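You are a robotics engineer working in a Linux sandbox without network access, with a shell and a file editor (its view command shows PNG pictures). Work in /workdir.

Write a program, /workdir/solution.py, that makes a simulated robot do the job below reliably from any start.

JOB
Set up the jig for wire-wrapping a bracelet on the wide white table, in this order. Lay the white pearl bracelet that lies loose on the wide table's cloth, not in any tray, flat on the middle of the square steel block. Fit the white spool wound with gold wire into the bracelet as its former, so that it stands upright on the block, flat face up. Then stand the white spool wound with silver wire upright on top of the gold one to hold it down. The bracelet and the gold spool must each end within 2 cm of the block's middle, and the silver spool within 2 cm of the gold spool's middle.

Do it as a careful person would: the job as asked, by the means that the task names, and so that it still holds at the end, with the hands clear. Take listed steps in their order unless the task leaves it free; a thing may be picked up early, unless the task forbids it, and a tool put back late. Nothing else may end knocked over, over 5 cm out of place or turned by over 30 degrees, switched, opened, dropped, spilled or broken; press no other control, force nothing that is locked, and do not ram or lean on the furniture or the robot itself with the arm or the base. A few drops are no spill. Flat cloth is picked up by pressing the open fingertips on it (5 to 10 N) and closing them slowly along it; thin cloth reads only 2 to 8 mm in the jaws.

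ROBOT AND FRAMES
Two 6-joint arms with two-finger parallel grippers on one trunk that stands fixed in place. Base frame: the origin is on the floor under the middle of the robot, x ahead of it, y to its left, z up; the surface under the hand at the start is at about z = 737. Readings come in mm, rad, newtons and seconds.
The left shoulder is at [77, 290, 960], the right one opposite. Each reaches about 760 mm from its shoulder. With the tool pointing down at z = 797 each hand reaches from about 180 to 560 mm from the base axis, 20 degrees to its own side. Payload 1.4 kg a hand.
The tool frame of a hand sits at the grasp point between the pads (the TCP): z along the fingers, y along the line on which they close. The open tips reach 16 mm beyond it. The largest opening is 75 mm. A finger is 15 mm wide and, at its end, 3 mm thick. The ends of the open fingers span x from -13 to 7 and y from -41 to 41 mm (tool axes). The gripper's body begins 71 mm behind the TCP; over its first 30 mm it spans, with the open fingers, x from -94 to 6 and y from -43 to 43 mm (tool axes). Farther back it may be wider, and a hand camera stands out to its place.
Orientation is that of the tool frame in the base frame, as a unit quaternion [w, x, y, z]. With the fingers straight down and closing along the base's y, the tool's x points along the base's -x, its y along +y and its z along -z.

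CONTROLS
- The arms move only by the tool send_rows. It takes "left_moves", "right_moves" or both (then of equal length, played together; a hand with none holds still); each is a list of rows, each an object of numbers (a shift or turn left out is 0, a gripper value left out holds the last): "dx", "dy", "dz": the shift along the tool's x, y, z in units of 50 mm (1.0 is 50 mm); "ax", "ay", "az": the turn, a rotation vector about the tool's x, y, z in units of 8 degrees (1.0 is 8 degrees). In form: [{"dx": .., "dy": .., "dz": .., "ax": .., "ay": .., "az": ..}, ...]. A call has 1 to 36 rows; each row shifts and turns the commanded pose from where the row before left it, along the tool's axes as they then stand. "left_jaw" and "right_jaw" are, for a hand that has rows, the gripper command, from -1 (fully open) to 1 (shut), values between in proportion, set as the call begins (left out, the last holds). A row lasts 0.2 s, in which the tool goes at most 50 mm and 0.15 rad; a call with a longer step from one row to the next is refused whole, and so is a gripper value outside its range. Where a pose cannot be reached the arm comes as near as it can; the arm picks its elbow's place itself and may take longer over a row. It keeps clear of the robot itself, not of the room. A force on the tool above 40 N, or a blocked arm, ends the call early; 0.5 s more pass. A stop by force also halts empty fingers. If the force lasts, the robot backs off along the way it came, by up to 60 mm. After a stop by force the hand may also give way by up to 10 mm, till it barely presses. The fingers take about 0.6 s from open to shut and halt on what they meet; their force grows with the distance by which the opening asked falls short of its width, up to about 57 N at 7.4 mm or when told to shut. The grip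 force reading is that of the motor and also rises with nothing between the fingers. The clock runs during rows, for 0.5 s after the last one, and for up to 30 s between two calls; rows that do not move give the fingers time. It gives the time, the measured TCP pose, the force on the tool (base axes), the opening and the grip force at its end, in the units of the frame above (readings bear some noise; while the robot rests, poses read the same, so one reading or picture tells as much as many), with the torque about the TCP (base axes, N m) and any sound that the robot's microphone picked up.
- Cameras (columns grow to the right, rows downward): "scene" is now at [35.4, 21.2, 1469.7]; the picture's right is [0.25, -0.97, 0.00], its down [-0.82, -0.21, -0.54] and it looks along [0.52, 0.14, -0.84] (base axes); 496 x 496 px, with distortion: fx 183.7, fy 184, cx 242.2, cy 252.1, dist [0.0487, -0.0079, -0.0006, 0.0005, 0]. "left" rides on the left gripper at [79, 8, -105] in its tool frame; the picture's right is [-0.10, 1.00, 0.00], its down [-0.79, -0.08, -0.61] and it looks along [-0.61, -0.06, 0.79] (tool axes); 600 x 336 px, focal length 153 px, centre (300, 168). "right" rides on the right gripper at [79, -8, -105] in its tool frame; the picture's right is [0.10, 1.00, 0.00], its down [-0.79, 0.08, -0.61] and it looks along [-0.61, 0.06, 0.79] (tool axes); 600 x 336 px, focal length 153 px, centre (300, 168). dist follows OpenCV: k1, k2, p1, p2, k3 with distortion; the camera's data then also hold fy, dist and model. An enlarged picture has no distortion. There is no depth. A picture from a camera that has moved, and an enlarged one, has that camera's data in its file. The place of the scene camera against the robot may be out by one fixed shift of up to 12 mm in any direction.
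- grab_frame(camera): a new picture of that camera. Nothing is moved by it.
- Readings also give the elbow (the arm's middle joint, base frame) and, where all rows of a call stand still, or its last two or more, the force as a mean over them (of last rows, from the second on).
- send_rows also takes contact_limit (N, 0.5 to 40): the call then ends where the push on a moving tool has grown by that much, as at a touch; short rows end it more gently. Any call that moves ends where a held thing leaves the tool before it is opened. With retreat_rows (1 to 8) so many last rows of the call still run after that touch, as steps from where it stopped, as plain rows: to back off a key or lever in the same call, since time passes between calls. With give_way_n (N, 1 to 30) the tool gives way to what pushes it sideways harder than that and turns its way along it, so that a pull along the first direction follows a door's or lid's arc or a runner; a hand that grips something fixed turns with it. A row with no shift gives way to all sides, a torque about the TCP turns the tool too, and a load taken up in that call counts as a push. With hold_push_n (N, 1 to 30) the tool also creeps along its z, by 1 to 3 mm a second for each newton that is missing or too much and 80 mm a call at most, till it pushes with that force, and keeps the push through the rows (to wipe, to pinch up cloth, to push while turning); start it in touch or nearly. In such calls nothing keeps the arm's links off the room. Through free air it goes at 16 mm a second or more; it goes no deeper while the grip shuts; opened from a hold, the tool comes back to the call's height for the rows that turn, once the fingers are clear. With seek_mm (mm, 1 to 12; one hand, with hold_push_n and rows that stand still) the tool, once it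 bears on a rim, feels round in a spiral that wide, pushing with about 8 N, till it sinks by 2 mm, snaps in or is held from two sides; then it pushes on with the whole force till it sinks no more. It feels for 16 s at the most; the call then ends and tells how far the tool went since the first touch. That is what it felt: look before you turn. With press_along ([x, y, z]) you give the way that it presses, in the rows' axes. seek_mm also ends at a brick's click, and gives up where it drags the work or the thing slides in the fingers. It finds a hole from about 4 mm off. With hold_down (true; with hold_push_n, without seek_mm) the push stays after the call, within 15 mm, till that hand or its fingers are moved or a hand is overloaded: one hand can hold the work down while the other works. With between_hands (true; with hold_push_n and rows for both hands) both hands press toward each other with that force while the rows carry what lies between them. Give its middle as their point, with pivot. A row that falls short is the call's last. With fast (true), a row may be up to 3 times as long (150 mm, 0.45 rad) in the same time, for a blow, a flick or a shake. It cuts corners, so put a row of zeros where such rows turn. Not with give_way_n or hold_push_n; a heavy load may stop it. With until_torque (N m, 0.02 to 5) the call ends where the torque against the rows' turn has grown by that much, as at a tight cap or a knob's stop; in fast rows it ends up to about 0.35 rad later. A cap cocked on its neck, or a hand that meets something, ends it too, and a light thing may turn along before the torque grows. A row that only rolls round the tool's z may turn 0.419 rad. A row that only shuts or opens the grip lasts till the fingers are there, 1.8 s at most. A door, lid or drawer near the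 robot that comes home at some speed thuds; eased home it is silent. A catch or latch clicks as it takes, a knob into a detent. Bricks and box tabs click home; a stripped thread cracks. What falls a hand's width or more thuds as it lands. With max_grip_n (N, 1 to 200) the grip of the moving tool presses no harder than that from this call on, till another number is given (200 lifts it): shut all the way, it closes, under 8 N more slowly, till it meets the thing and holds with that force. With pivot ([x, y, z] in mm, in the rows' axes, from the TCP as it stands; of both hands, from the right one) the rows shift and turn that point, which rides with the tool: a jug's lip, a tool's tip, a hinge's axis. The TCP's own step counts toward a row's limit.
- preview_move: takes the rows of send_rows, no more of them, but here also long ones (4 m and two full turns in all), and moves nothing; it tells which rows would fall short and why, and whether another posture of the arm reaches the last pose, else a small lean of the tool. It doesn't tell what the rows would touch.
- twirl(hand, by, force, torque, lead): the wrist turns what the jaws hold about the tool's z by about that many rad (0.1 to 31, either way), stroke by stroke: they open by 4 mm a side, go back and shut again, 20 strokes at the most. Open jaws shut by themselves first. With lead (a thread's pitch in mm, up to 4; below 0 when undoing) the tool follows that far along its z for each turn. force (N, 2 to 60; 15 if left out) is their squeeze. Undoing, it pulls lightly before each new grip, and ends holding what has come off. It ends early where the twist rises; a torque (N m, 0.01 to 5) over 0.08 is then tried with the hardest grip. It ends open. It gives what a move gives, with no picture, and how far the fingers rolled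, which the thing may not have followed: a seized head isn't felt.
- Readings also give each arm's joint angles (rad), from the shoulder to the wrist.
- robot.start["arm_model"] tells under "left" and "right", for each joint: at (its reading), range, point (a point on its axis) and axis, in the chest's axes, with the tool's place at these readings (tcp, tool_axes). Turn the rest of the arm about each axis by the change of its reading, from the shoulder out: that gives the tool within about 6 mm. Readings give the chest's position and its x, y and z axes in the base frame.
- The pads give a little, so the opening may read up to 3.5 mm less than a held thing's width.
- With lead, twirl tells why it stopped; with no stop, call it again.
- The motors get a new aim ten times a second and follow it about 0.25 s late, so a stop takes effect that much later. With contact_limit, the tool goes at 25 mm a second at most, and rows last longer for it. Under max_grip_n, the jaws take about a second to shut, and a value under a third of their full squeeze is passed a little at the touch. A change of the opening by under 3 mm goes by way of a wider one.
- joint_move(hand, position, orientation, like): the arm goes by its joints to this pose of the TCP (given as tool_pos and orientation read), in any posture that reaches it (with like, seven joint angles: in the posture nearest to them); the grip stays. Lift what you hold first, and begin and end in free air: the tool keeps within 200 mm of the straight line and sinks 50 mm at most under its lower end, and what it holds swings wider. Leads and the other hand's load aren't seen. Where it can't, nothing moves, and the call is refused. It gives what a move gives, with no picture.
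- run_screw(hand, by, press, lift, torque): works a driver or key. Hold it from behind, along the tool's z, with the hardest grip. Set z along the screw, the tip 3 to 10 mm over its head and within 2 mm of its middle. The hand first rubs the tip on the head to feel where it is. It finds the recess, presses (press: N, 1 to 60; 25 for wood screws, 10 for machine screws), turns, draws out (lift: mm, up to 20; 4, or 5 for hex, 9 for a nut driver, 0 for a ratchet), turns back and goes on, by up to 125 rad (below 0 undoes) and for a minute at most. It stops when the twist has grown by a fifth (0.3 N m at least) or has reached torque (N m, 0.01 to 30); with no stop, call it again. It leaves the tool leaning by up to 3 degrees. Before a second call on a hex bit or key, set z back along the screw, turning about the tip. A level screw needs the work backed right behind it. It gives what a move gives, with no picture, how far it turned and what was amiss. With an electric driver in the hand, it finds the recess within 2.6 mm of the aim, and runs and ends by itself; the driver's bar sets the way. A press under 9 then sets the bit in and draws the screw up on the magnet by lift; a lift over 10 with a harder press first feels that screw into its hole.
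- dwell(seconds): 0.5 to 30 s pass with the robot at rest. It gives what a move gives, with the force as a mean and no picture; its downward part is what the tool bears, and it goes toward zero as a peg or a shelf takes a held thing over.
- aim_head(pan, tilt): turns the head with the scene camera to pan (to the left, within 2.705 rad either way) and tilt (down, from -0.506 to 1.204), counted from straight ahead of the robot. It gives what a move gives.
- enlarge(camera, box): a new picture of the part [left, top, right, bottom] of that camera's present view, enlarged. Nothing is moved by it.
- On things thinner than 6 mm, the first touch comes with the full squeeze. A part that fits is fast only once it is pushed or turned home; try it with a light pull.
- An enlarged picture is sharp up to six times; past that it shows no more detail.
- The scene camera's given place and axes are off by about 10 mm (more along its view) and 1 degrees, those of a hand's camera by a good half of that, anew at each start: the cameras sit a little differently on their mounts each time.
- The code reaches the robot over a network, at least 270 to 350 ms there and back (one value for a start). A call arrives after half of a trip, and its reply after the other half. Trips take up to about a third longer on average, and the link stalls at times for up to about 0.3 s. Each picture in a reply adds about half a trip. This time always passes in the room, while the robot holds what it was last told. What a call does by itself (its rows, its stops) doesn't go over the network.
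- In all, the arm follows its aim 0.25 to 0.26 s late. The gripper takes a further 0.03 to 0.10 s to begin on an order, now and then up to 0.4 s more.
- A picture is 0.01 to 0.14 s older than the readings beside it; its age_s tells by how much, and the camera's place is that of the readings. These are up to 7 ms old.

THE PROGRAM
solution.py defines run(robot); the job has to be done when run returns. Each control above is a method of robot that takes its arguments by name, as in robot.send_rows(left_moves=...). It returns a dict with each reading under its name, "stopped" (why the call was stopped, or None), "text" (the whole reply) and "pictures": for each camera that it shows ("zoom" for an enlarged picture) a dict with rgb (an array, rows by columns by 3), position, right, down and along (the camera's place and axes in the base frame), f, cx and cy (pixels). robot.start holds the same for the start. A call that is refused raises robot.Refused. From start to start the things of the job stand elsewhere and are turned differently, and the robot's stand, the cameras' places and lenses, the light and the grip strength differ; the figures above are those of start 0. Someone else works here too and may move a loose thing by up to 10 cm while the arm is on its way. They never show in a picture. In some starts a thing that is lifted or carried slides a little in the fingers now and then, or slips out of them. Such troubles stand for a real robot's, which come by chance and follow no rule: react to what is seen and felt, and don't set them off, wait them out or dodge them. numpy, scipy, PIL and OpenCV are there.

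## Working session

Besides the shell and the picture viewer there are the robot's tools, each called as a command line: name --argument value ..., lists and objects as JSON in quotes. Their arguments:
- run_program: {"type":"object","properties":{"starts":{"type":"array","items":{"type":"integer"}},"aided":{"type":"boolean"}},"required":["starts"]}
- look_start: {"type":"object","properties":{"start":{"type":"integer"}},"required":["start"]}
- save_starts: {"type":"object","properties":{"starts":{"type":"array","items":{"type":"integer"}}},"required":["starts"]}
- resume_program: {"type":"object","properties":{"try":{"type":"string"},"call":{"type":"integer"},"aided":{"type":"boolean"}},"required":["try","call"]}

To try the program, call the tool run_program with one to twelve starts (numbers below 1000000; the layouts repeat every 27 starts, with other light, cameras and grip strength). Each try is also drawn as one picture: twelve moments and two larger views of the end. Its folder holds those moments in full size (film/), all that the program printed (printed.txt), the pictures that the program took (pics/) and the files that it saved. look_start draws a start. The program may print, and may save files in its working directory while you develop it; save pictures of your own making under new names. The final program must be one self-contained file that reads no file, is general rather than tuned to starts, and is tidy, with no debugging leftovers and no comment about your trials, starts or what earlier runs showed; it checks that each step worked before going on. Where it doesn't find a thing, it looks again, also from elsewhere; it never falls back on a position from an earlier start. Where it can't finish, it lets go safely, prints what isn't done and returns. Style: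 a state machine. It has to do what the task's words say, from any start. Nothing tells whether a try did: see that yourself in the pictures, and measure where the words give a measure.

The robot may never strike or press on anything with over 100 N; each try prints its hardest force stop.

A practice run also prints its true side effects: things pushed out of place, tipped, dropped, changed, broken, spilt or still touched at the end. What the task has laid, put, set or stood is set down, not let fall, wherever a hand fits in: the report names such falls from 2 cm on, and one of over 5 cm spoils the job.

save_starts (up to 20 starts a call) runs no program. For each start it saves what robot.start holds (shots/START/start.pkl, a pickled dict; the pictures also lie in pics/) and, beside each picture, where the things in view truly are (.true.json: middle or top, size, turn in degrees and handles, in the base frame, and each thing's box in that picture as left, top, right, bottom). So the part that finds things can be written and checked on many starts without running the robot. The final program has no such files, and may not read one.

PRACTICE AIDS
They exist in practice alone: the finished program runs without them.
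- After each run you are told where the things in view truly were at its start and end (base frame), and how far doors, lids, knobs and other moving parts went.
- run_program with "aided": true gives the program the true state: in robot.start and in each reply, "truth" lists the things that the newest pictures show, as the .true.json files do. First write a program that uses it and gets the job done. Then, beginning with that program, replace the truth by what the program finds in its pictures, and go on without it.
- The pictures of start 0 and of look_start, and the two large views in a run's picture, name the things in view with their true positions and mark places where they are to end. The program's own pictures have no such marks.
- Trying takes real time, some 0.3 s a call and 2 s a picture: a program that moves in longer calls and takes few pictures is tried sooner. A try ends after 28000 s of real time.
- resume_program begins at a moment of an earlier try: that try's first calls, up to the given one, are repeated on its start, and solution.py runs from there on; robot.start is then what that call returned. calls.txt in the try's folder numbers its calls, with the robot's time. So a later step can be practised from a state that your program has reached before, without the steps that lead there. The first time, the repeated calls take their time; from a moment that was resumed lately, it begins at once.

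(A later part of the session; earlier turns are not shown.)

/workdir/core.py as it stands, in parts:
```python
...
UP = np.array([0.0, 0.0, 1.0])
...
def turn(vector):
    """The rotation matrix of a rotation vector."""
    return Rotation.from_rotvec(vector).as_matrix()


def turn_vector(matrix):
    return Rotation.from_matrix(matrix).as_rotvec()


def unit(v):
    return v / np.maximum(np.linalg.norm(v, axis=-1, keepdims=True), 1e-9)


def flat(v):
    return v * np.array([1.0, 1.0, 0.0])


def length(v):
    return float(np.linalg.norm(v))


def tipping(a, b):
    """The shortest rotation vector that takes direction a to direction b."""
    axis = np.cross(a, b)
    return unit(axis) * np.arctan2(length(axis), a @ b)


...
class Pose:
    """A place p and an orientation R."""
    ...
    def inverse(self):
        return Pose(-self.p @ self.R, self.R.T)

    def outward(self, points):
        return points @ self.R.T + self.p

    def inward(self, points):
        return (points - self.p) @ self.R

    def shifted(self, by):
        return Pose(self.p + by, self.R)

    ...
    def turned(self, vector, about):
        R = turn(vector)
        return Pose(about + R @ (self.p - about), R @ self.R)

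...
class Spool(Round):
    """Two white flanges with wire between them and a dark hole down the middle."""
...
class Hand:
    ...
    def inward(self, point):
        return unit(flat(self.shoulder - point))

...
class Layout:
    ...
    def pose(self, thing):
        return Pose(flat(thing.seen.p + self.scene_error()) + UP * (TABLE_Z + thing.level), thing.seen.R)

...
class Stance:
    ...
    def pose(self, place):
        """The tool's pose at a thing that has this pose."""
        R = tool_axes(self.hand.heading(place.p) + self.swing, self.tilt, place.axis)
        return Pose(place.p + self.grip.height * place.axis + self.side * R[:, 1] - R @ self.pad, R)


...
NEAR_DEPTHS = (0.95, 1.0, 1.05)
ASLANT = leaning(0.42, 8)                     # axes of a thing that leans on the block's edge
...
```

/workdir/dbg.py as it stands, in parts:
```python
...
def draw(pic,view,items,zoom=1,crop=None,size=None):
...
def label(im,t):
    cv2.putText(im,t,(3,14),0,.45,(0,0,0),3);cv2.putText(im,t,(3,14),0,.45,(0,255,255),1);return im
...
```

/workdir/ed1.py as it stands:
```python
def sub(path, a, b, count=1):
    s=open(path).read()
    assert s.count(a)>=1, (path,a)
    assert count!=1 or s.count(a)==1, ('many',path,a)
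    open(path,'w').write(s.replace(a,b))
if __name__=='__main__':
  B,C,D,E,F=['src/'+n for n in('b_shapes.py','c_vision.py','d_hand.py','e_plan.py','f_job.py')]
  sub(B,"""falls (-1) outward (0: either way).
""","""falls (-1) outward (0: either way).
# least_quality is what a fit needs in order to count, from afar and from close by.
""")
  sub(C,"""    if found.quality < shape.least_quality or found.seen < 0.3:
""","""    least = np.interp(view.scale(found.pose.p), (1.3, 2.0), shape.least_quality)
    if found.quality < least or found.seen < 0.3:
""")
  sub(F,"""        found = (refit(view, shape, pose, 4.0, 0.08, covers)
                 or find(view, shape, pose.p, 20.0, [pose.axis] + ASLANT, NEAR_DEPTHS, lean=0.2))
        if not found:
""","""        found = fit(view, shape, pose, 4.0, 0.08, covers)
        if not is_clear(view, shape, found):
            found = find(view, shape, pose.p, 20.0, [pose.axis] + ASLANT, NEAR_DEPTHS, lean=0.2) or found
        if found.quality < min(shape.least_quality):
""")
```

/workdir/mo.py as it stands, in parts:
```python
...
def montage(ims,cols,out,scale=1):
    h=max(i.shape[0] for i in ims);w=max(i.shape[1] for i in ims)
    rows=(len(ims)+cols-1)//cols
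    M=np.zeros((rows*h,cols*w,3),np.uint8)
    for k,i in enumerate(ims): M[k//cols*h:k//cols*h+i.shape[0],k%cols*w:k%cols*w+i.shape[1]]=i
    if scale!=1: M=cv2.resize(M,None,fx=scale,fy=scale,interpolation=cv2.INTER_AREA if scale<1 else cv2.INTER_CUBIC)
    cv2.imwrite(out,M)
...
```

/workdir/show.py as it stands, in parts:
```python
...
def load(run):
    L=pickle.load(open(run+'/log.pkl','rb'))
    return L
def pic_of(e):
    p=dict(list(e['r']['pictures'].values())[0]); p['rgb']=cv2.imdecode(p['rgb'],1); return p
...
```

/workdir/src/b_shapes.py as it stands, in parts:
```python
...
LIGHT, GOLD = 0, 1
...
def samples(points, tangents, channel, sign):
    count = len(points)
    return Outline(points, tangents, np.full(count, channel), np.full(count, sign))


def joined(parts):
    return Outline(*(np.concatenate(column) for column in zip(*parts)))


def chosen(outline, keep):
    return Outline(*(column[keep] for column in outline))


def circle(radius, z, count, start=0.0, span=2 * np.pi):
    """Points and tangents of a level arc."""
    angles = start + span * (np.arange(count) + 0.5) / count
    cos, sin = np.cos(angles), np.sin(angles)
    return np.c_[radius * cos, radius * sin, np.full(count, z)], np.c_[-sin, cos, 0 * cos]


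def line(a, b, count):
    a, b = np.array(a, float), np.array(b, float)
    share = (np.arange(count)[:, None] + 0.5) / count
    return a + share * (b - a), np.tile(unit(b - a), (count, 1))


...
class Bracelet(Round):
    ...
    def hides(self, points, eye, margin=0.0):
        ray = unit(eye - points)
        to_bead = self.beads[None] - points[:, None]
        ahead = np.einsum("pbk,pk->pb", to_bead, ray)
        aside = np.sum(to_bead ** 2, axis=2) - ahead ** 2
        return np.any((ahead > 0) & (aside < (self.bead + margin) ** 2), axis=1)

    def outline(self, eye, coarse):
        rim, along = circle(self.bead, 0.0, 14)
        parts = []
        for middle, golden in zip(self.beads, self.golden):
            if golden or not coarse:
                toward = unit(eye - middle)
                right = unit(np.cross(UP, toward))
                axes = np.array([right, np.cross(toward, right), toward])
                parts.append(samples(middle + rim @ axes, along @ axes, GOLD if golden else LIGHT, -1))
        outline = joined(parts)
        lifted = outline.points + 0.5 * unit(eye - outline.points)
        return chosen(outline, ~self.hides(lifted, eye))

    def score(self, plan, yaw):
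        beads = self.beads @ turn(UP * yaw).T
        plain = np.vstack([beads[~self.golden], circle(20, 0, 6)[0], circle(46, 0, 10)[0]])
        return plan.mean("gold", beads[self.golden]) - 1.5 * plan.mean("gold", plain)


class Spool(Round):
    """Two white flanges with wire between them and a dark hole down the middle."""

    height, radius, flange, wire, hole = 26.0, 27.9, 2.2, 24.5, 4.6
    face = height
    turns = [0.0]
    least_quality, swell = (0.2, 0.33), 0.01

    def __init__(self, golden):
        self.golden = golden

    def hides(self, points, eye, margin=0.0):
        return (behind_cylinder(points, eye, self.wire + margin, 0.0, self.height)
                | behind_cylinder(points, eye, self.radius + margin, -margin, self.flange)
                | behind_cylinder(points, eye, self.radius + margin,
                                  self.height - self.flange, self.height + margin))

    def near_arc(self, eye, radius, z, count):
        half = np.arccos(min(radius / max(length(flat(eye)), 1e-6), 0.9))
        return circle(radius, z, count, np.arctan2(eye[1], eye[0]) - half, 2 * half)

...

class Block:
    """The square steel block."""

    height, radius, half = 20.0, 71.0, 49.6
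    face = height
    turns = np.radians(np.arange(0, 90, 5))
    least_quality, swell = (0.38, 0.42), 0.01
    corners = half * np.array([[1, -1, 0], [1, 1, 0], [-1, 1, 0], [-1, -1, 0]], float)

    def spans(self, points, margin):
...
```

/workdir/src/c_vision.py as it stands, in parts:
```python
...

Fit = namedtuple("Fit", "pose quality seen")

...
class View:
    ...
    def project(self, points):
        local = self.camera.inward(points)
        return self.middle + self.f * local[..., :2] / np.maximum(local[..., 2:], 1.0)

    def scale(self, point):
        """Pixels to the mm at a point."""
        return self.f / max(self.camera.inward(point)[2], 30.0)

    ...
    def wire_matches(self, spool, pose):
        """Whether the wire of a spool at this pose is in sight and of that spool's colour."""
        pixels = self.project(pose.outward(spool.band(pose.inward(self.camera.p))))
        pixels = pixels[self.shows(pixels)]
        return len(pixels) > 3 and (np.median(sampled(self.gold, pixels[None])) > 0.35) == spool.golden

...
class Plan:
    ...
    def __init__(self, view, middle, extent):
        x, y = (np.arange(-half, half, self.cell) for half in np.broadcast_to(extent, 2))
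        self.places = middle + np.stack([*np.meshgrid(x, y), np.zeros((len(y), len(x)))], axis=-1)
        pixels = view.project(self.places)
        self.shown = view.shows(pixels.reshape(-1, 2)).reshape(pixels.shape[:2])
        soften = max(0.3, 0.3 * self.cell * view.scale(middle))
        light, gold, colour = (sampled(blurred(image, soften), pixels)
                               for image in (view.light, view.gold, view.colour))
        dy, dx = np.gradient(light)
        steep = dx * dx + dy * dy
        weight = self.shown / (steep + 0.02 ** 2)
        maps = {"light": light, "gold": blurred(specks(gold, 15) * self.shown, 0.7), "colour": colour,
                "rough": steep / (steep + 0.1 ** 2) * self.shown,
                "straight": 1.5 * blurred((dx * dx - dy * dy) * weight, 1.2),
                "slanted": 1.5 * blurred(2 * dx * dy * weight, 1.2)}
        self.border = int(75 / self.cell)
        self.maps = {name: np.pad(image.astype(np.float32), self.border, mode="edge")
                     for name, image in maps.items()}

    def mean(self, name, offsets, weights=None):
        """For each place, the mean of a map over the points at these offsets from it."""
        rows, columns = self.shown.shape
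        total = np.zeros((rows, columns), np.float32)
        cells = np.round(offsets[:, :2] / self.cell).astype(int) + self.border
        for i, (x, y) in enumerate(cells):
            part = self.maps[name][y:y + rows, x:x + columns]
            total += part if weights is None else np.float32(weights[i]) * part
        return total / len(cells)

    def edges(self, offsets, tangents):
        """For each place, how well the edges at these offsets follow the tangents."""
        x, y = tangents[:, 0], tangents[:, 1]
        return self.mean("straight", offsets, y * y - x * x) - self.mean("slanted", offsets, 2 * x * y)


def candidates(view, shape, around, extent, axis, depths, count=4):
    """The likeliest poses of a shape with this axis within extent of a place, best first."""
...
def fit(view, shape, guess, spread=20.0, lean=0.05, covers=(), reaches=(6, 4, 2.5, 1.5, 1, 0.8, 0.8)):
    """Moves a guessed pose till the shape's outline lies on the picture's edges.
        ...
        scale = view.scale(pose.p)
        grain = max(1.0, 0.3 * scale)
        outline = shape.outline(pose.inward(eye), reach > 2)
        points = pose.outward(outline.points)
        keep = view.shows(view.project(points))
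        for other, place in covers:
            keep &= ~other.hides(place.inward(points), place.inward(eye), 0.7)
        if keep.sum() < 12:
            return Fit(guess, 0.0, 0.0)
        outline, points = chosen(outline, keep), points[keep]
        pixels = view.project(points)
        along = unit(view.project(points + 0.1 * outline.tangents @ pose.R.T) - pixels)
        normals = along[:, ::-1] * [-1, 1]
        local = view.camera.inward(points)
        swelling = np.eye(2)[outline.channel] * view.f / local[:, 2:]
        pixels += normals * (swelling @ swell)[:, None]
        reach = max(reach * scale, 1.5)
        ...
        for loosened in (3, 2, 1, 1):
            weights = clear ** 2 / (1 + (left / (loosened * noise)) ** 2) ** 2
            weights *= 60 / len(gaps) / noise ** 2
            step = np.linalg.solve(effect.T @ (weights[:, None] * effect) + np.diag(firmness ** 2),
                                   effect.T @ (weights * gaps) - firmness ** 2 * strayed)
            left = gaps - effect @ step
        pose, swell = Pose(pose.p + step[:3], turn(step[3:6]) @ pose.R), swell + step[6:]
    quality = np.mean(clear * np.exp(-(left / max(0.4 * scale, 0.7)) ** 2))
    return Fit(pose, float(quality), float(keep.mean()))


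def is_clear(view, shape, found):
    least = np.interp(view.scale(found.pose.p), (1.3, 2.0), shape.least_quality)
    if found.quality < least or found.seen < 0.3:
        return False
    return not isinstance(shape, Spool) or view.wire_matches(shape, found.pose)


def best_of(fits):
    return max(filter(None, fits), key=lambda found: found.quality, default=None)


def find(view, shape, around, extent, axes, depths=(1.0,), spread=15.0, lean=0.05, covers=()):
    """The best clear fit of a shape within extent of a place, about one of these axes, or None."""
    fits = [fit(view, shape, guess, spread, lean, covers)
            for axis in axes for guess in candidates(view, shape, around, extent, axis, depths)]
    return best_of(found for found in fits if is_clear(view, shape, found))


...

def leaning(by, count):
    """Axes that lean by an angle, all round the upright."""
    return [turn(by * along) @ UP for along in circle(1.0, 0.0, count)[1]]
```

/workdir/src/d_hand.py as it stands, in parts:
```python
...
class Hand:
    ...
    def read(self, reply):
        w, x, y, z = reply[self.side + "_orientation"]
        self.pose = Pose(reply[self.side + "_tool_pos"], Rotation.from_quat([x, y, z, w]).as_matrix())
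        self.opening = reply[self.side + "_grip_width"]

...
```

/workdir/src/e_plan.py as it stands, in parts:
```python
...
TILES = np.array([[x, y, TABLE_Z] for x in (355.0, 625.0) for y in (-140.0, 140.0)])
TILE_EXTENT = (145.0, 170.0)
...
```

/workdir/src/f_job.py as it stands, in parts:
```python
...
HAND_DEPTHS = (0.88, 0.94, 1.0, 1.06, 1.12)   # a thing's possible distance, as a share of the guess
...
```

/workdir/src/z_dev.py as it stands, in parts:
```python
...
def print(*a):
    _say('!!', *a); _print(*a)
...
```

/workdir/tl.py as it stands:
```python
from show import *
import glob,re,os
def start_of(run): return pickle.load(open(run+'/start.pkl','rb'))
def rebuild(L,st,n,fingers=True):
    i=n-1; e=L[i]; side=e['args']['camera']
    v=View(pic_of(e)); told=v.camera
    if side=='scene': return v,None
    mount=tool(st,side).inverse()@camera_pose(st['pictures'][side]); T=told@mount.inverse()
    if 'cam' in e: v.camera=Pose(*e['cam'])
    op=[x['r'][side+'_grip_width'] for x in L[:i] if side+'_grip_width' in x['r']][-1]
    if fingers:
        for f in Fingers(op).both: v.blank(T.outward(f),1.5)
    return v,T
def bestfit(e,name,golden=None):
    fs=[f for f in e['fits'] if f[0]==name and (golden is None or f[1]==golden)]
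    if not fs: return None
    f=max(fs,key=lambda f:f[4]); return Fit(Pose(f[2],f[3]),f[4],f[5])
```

View /workdir/v/m.png

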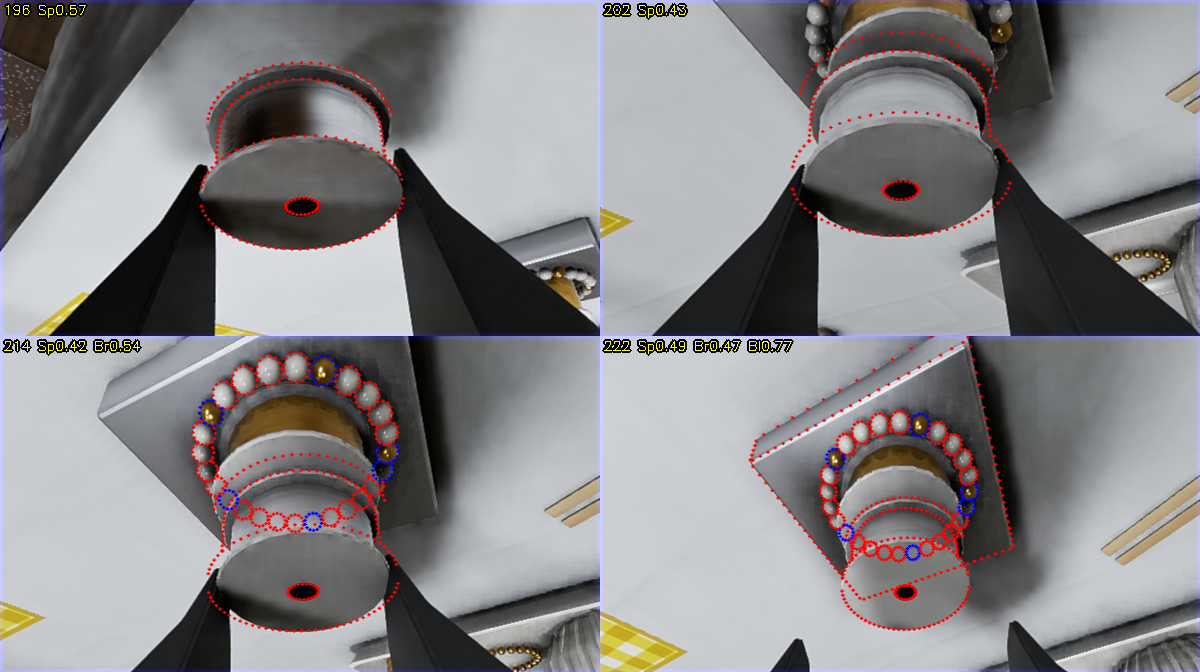

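```bash
cd /workdir; cat > t_h2.py <<'E'
from tl import *
run='runs/022_start13'; L=load(run); st=start_of(run)
v0,T0=rebuild(L,st,196); ih=T0.inverse()@bestfit(L[195],'Spool').pose
S=Spool(False); ims=[]
for n in (202,204,214):
    v,T=rebuild(L,st,n); g=T@ih; top=g.outward(UP*25)
    print(n)
    allf=[]
    for a in (-0.3,-0.15,0,0.15,0.3):
        for sp,le in((4.,.08),(4.,.2)):
            f=fit(v,S,g.turned(a*T.R[:,1],top),sp,le); allf.append(f)
            print('  ',a,le,f'{f.quality:.2f}',T.inward(f.pose.outward(UP*25)),np.degrees(turn_vector(T.R.T@f.pose.R@ih.R.T)))
    cs=[fit(v,S,c,15.,.2) for ax in [g.axis]+ASLANT for c in candidates(v,S,g.p,20.,ax,NEAR_DEPTHS)]
    print('  find',[f'{f.quality:.2f}' for f in sorted(cs,key=lambda f:-f.quality)[:8]])
    ims.append(draw(pic_of(L[n-1]),v,[(S,best_of(allf).pose)]))
print(T0.inward(bestfit(L[195],'Spool').pose.outward(UP*25)))
montage(ims,2,'v/m.png',1.0)
E
python t_h2.py
```

```text
202
   -0.3 0.08 0.23 [-0.2  0.2 10.7] [-13.  -12.8 -26.5]
   -0.3 0.2 0.22 [0.7 0.3 8.6] [ -7.9 -14.1 -11.9]
   -0.15 0.08 0.65 [0.8 0.1 9.5] [12.7 -1.  30.6]
   -0.15 0.2 0.65 [0.8 0.1 9.4] [ 3.6 -1.1  7.7]
   0 0.08 0.65 [0.8 0.1 9.4] [-0.1 -1.1 -1.7]
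   0 0.2 0.65 [0.8 0.1 9.4] [ 1.7 -1.1  3. ]
   0.15 0.08 0.65 [0.9 0.1 9.3] [ -8.5  -1.  -22.7]
   0.15 0.2 0.65 [0.9 0.1 9.3] [-0.2 -1.  -1.8]
   0.3 0.08 0.64 [0.9 0.2 9.2] [-12.4  -0.9 -32.5]
   0.3 0.2 0.65 [0.9 0.1 9.3] [-1.6 -1.  -5.4]
  find ['0.65', '0.43', '0.43', '0.42', '0.42', '0.34', '0.33', '0.33']
204
   -0.3 0.08 0.33 [ 3.1 -0.   7.2] [ -4.8 -13.9  -9.6]
   -0.3 0.2 0.23 [3.6 0.1 7. ] [ -7.2 -20.8  -8.7]
   -0.15 0.08 0.63 [0.8 0.1 9.5] [10.4 -0.8 25. ]
   -0.15 0.2 0.63 [0.8 0.1 9.5] [ 1.4 -0.9  2.5]
   0 0.08 0.63 [0.9 0.1 9.5] [-1.7 -0.9 -5.3]
   0 0.2 0.63 [0.8 0.1 9.5] [-0.5 -0.9 -2.4]
   0.15 0.08 0.63 [0.9 0.1 9.4] [ -8.1  -0.9 -21.4]
   0.15 0.2 0.63 [0.9 0.1 9.4] [-2.1 -0.9 -6.4]
   0.3 0.08 0.28 [1.  0.5 5.4] [ -8.9   5.6 -27. ]
   0.3 0.2 0.63 [0.9 0.1 9.4] [ -3.8  -0.9 -10.5]
  find ['0.63', '0.42', '0.41', '0.41', '0.41', '0.41', '0.40', '0.33']
214
   -0.3 0.08 0.24 [0.1 0.1 9.1] [ -6.  -15.2 -10.5]
   -0.3 0.2 0.24 [0.  0.1 9.2] [ -5.5 -14.9  -8.1]
   -0.15 0.08 0.55 [ 0.1 -0.  10.5] [11.9 -0.8 28. ]
   -0.15 0.2 0.55 [ 0.1 -0.  10.4] [ 0.7 -0.9  0.2]
   0 0.08 0.55 [ 0.1 -0.  10.4] [-2.5 -0.8 -7.6]
   0 0.2 0.55 [ 0.1 -0.  10.4] [-1.8 -0.8 -6. ]
   0.15 0.08 0.55 [ 0.1 -0.  10.3] [-18.5  -0.8 -47.5]
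   0.15 0.2 0.55 [ 0.1 -0.  10.3] [ -4.8  -0.8 -13.5]
   0.3 0.08 0.34 [-0.5  0.8  7.7] [-12.6   4.9 -32.8]
   0.3 0.2 0.55 [ 0.1 -0.  10.2] [ -6.7  -0.8 -18. ]
  find ['0.44', '0.43', '0.43', '0.43', '0.42', '0.34', '0.30', '0.27']
[-1.4  0.   5.2]
```

View /workdir/v/m.png

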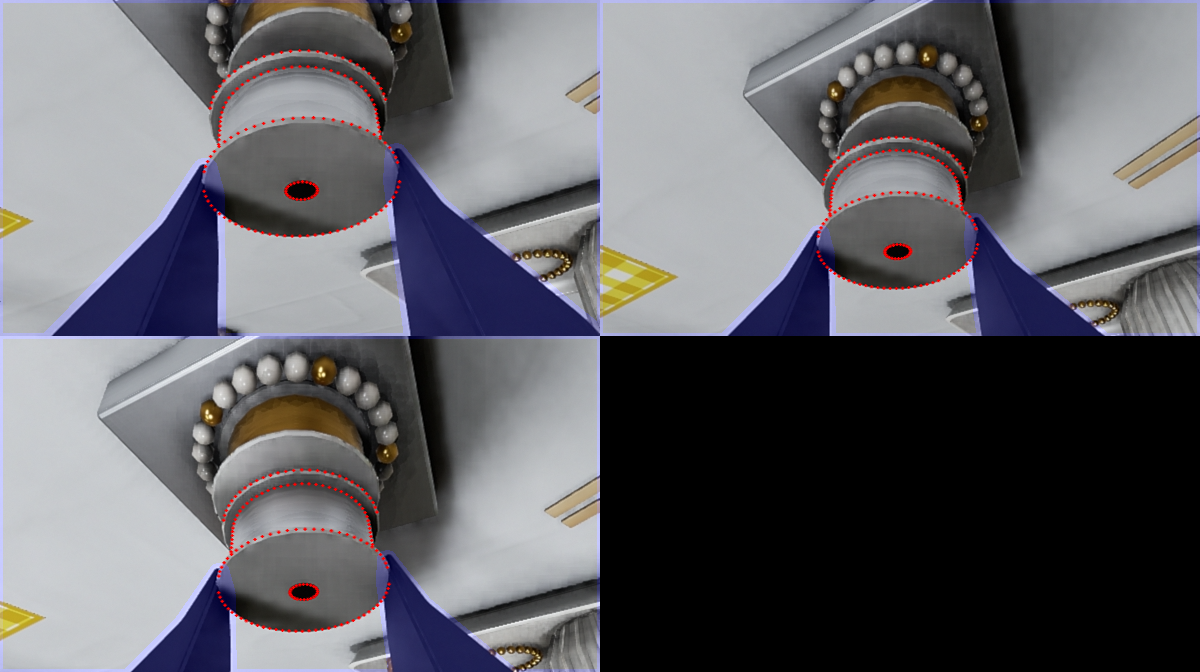

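```bash
cd /workdir; cat > t_h3.py <<'E'
from tl import *
run='runs/022_start13'; L=load(run); st=start_of(run)
v,T=rebuild(L,st,202)
for f in L[201]['fits'][:3]: print(f[:2],T.inward(f[2]),round(f[4],2),round(f[5],2),'guess',T.inward(f[6]), np.degrees(tipping(UP,f[7][:,2])))
v0,T0=rebuild(L,st,196); ih=T0.inverse()@bestfit(L[195],'Spool').pose; print(ih.p,np.degrees(tipping(UP,(T@ih).axis)))
f=L[201]['fits'][0]; g=Pose(f[6],f[7]); S=Spool(False)
r=fit(v,S,g,4.,.08); print(r.quality,T.inward(r.pose.p),v.wire_matches(S,r.pose))
for k in range(8):
    r=fit(v,S,g.shifted(np.random.randn(3)*.3),4.,.08); print(round(r.quality,2),T.inward(r.pose.p),v.wire_matches(S,r.pose))
E
python t_h3.py
```

```text
('Spool', False) [ 7.8  0.4 22.9] 0.17 0.83 guess [ 5.3  0.  26.2] [ 0.1  2.4 -0. ]
('Spool', False) [18.4  1.1 22. ] 0.43 0.88 guess [15.7  1.7 25.4] [ 0.1  2.4 -0. ]
('Spool', False) [18.4  1.1 22. ] 0.43 0.88 guess [20.1 -0.  20.4] [ 0.1  2.4 -0. ]
[ 8.1  0.3 28.3] [ 0.5  2.9 -0. ]
0.17146060956719925 [ 7.8  0.4 22.9] True
0.17 [ 7.7  0.5 23.2] True
0.17 [ 8.3  0.6 22.3] True
0.17 [ 7.2  0.2 22.4] True
0.18 [ 7.8  0.1 20.8] True
0.16 [ 8.1  0.6 22.7] True
0.16 [ 8.1  0.6 22.7] True
0.16 [ 8.2  0.6 22.7] True
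0.16 [ 8.   0.6 22.8] True
```

```bash
cd /workdir; cat > ed4.py <<'E'
from ed1 import sub
import re
B,C,D,E,F=['src/'+n for n in('b_shapes.py','c_vision.py','d_hand.py','e_plan.py','f_job.py')]
def between(path,a,b,new):
    s=open(path).read(); i=s.index(a); j=s.index(b,i); assert s.count(a)==1,a
    open(path,'w').write(s[:i]+new+s[j:])
# ---- shapes
sub(B,"""def circle(radius""","""def moved(outline, pose):
    return outline._replace(points=pose.outward(outline.points), tangents=outline.tangents @ pose.R.T)


def circle(radius""")
sub(B,"""    least_quality, swell = (0.2, 0.33), 0.01

    def __init__(self, golden):
        self.golden = golden
""","""    least_quality, swell = (0.2, 0.33), 0.01
    ways_up = Pose(np.zeros(3)), Pose(UP * height, np.diag([1.0, -1.0, -1.0]))

    def __init__(self, golden):
        self.golden = golden
        self.wire_edge = (GOLD, -1) if golden else (LIGHT, 0)
""")
between(B,"""    def outline(self, eye, coarse):
        under_top""","""    def score(self, plan, yaw):
        face = np.vstack([circle(11""",'''    def flange_edges(self, eye, coarse):
        """The edges round those faces of the flanges that look up at the eye."""
        if eye[2] > self.height - self.flange:
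            away = np.arctan2(-eye[1], -eye[0])
            yield samples(*circle(self.radius, self.height, 36, away - 1.7, 3.4), LIGHT, 0)
            yield samples(*self.near_arc(eye, self.radius, self.height - self.flange, 30),
                          *((GOLD, 1) if self.golden else (LIGHT, -1)))
        if eye[2] > self.flange:
            yield samples(*self.near_arc(eye, self.wire, self.flange, 30), *self.wire_edge)
            if not coarse:
                yield samples(*self.near_arc(eye, self.radius, 0.0, 30), LIGHT, -1)

    def outline(self, eye, coarse):
        left, right = flat(self.near_arc(eye, self.wire, 0.0, 200)[0][[0, -1]])
        low, high = UP * self.flange, UP * (self.height - self.flange)
        parts = [samples(*line(left + high, left + low, 12), *self.wire_edge),
                 samples(*line(right + low, right + high, 12), *self.wire_edge)]
        for way in self.ways_up:
            parts += [moved(part, way) for part in self.flange_edges(way.inward(eye), coarse)]
        if unit(eye - UP * self.height)[2] > 0.05:
            parts.append(samples(*circle(self.hole, self.height, 24), LIGHT, 1))
        outline = joined(parts)
        lifted = outline.points + 0.3 * unit(eye - outline.points)
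        return chosen(outline, ~self.hides(lifted, eye, -0.1))

    def band(self, eye):
        """Points on the part of the wire that faces the eye and is not hidden."""
        points = np.vstack([self.near_arc(eye, self.wire, z, 16)[0][2:-2] for z in range(4, 23, 2)])
        return points[~self.hides(points + 4 * unit(eye - points), eye)]

''')
sub(B,"""class Block:
""",'''class FallenSpool(Round):
    """A spool that has come to rest on its rims, with its hole facing along x."""

    height, radius, face = 55.0, 31.0, 27.5
    turns = np.radians(np.arange(0, 360, 10))
    least_quality, swell = (0.3, 0.36), 0.01
    frame = Pose([-Spool.height / 2, 0.0, face], turn([0.0, np.pi / 2, 0.0]))   # the spool's own pose

    def __init__(self, spool):
        self.spool, self.golden = spool, spool.golden

    def outline(self, eye, coarse):
        return moved(self.spool.outline(self.frame.inward(eye), coarse), self.frame)

    def band(self, eye):
        return self.frame.outward(self.spool.band(self.frame.inward(eye)))

    def score(self, plan, yaw):
        pose = Pose(-UP * self.face, turn(UP * yaw))
        outline = moved(self.outline(pose.inward(plan.eye), False), pose)
        return plan.edges(plan.flatten(outline.points[::2]), unit(plan.flatten(outline.tangents[::2])))


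class Block:
''')
# ---- vision
sub(C,'''"Fit", "pose quality seen")''','''"Fit", "shape pose quality seen")''')
sub(C,"return Fit(guess, 0.0, 0.0)","return Fit(shape, guess, 0.0, 0.0)")
sub(C,"return Fit(pose, float","return Fit(shape, pose, float")
sub(C,"""        pixels = view.project(self.places)
""","""        self.eye = view.camera.p - middle
        pixels = view.project(self.places)
""")
sub(C,"""    def mean(self, name""",'''    def flatten(self, offsets):
        """Where the camera sees these offsets from the middle on the plane."""
        return offsets - offsets[:, 2:] * self.eye / self.eye[2]

    def mean(self, name''')
between(C,"def is_clear(","def best_of(",'''def is_clear(view, found):
    least = np.interp(view.scale(found.pose.p), (1.3, 2.0), found.shape.least_quality)
    if found.quality < least or found.seen < 0.3:
        return False
    return not isinstance(found.shape, (Spool, FallenSpool)) or view.wire_matches(found.shape, found.pose)


def is_outdone(view, found, fits):
    """Whether a better fit lies on the same part of the picture."""
    def middle(one):
        return view.project(one.pose.outward(UP * one.shape.face))
    near = 0.8 * found.shape.radius * view.scale(found.pose.p)
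    return any(other.quality > found.quality and other.seen >= 0.3
               and length(middle(other) - middle(found)) < near for other in fits)


''')
between(C,"def find(view","def leaning(",'''def fits_near(view, shape, around, extent, axes, depths=(1.0,), spread=15.0, lean=0.05, covers=()):
    """Fits of a shape from its likeliest poses within extent of a place, about each of these axes."""
    return [fit(view, shape, guess, spread, lean, covers)
            for axis in axes for guess in candidates(view, shape, around, extent, axis, depths)]


def clearest(view, fits):
    """The best of the fits that count, or None."""
    return best_of(found for found in fits if is_clear(view, found) and not is_outdone(view, found, fits))


def find(view, *arguments, **options):
    return clearest(view, fits_near(view, *arguments, **options))


def refit(view, shape, guess, spread, lean, covers=()):
    """The clear fit of a shape that is about where it is guessed to be, or None."""
    return clearest(view, [fit(view, shape, guess, spread, lean, covers)])


''')
E
python ed4.py; ./build.sh; sed -i 's/return Fit(Pose(f\[2\],f\[3\]),f\[4\],f\[5\])/return Fit(None,Pose(f[2],f[3]),f[4],f[5])/' tl.py
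cat > t_wheel.py <<'E'
from tl import *
run='runs/022_start16'; L=load(run); st=start_of(run)
W=FallenSpool(Spool(False)); ims=[]
for n in (171,172,173,174,167,215,630,217):
    if L[n-1]['call']!='enlarge': continue
    v,T=rebuild(L,st,n); t=time.time()
    if T is None:
        tile=min(TILES,key=lambda t:length(v.project(t)-v.middle*0-np.array(v.light.shape[::-1])/2))
        fs=[f for q in np.array([[1,1,0],[1,-1,0],[-1,1,0],[-1,-1,0]])*np.r_[TILE_EXTENT,0]/2 for f in fits_near(v,W,tile+q,np.array(TILE_EXTENT)/2,[UP],spread=(15,15,1),lean=0.01)]
    else:
        fs=fits_near(v,W,np.array([410,40,748.]),45.,[UP],HAND_DEPTHS,lean=0.1)
    fs.sort(key=lambda f:-f.quality); b=clearest(v,fs)
    print(n,round(time.time()-t,1),[(round(f.quality,2),f.pose.p.round().tolist(),round(np.degrees(np.arctan2(f.pose.R[1,0],f.pose.R[0,0])))) for f in fs[:4]],b and round(b.quality,2))
    ims.append(label(draw(pic_of(L[n-1]),v,[(W,fs[0].pose)],crop=(fs[0].pose.p+UP*28,70),size=330),str(n)))
montage(ims,4,'v/m.png',1.0)
E
python t_wheel.py
```

```text
173 0.4 [(0.23, [415.0, -34.0, 745.0], -5), (0.23, [472.0, -214.0, 745.0], -89), (0.22, [445.0, 31.0, 745.0], 32), (0.21, [217.0, -29.0, 745.0], 0)] None
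174 0.4 [(0.39, [465.0, 40.0, 745.0], 31), (0.23, [363.0, -15.0, 745.0], 116), (0.2, [217.0, 23.0, 745.0], 2), (0.19, [402.0, 4.0, 745.0], 108)] 0.39
167 0.3 [(0.32, [448.0, 30.0, 753.0], 32), (0.16, [449.0, 15.0, 738.0], 19), (0.15, [400.0, 0.0, 761.0], 54), (0.14, [476.0, 10.0, 718.0], 9)] None
215 0.3 [(0.32, [448.0, 31.0, 759.0], 30), (0.32, [448.0, 31.0, 758.0], 30), (0.16, [436.0, 17.0, 747.0], -157), (0.13, [451.0, 16.0, 730.0], 19)] None
630 0.3 [(0.43, [450.0, 32.0, 750.0], 30), (0.26, [413.0, 6.0, 753.0], 9), (0.23, [428.0, 0.0, 737.0], 16), (0.18, [438.0, -4.0, 726.0], -1)] 0.43
217 0.3 [(0.33, [446.0, 31.0, 759.0], 30), (0.32, [449.0, 29.0, 755.0], 29), (0.18, [382.0, 15.0, 769.0], -91), (0.16, [446.0, 16.0, 735.0], 24)] None
```

View /workdir/v/m.png

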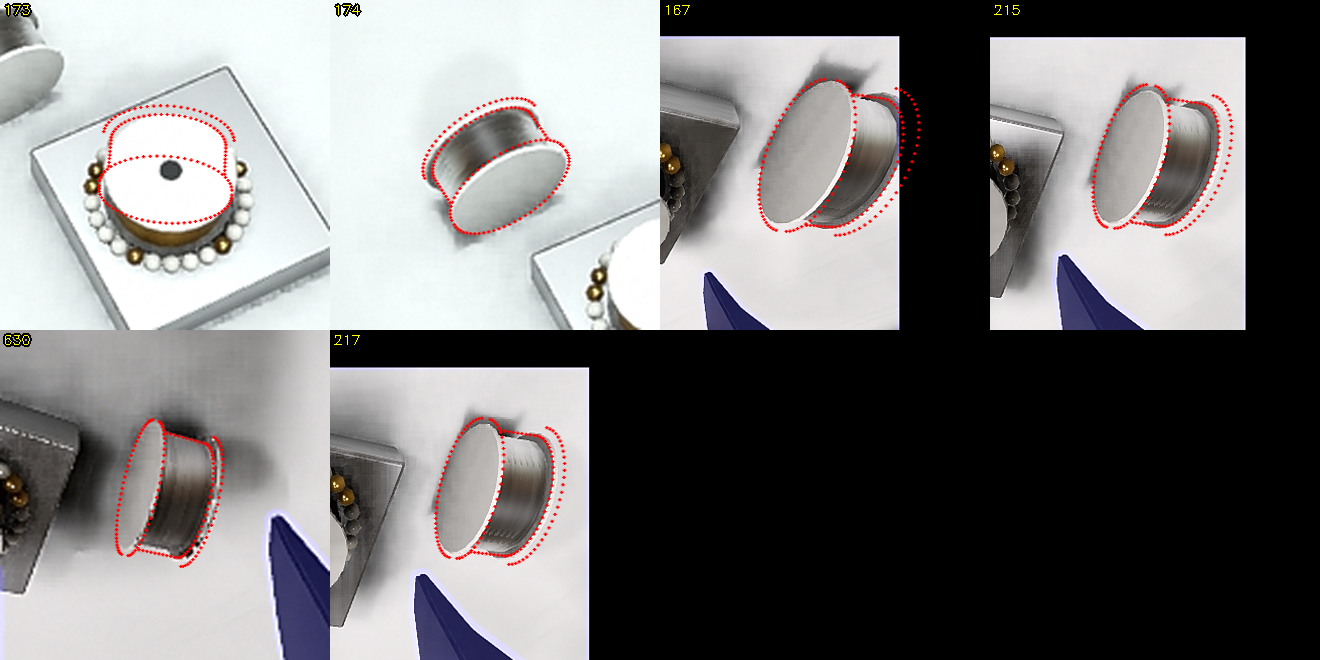

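```bash
cd /workdir; cat > ed5.py <<'E'
from ed1 import sub
B,C,D,E,F=['src/'+n for n in('b_shapes.py','c_vision.py','d_hand.py','e_plan.py','f_job.py')]
def between(path,a,b,new):
    s=open(path).read(); i=s.index(a); j=s.index(b,i); assert s.count(a)==1,a
    open(path,'w').write(s[:i]+new+s[j:])
E
cat > ed4.py <<'E'
from ed5 import *
between(B,"    def flange_edges(","        left, right = flat(",'''    def flange_edges(self, eye, coarse, fallen):
        """The edges round the flange faces that look up at the eye. Rims are bright if it has fallen."""
        if eye[2] > self.height - self.flange:
            away = np.arctan2(-eye[1], -eye[0])
            yield samples(*circle(self.radius, self.height, 36, away - 1.7, 3.4), LIGHT, 0)
            yield samples(*self.near_arc(eye, self.radius, self.height - self.flange, 30),
                          *((GOLD, 1) if self.golden else (LIGHT, -1)))
            if fallen:
                yield samples(*self.near_arc(eye, self.radius, self.height, 20), LIGHT, 1)
        if eye[2] > self.flange:
            if self.golden or not (coarse and fallen):
                yield samples(*self.near_arc(eye, self.wire, self.flange, 30), *self.wire_edge)
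            if fallen:
                yield samples(*self.near_arc(eye, self.radius, self.flange, 30), LIGHT, 1)
            elif not coarse:
                yield samples(*self.near_arc(eye, self.radius, 0.0, 30), LIGHT, -1)

    def outline(self, eye, coarse, fallen=False):
''')
sub(B,"self.flange_edges(way.inward(eye), coarse)]","self.flange_edges(way.inward(eye), coarse, fallen)]")
sub(B,"self.spool.outline(self.frame.inward(eye), coarse), self.frame)","self.spool.outline(self.frame.inward(eye), coarse, fallen=True), self.frame)")
E
python ed4.py; ./build.sh; python t_wheel.py
```

```text
173 0.5 [(0.2, [420.0, -62.0, 745.0], -52), (0.19, [431.0, -56.0, 745.0], -53), (0.19, [487.0, -200.0, 745.0], -92), (0.18, [230.0, -274.0, 745.0], -4)] None
174 0.5 [(0.34, [462.0, 41.0, 745.0], 31), (0.21, [363.0, -15.0, 745.0], 117), (0.2, [222.0, 22.0, 745.0], -4), (0.2, [222.0, 143.0, 745.0], -20)] 0.34
167 0.3 [(0.29, [449.0, 30.0, 753.0], 31), (0.19, [402.0, -1.0, 759.0], 53), (0.18, [411.0, -2.0, 756.0], 59), (0.16, [445.0, 25.0, 742.0], 56)] None
215 0.3 [(0.33, [451.0, 29.0, 755.0], 29), (0.18, [371.0, -8.0, 757.0], 112), (0.15, [400.0, -2.0, 726.0], 97), (0.15, [441.0, 15.0, 740.0], 26)] None
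630 0.3 [(0.24, [414.0, 10.0, 761.0], 11), (0.21, [432.0, -2.0, 732.0], 11), (0.21, [440.0, 14.0, 739.0], -122), (0.2, [426.0, -1.0, 737.0], 9)] None
217 0.3 [(0.61, [455.0, 29.0, 744.0], 29), (0.61, [455.0, 29.0, 744.0], 28), (0.22, [419.0, -6.0, 743.0], 54), (0.2, [410.0, -4.0, 766.0], 57)] 0.61
```

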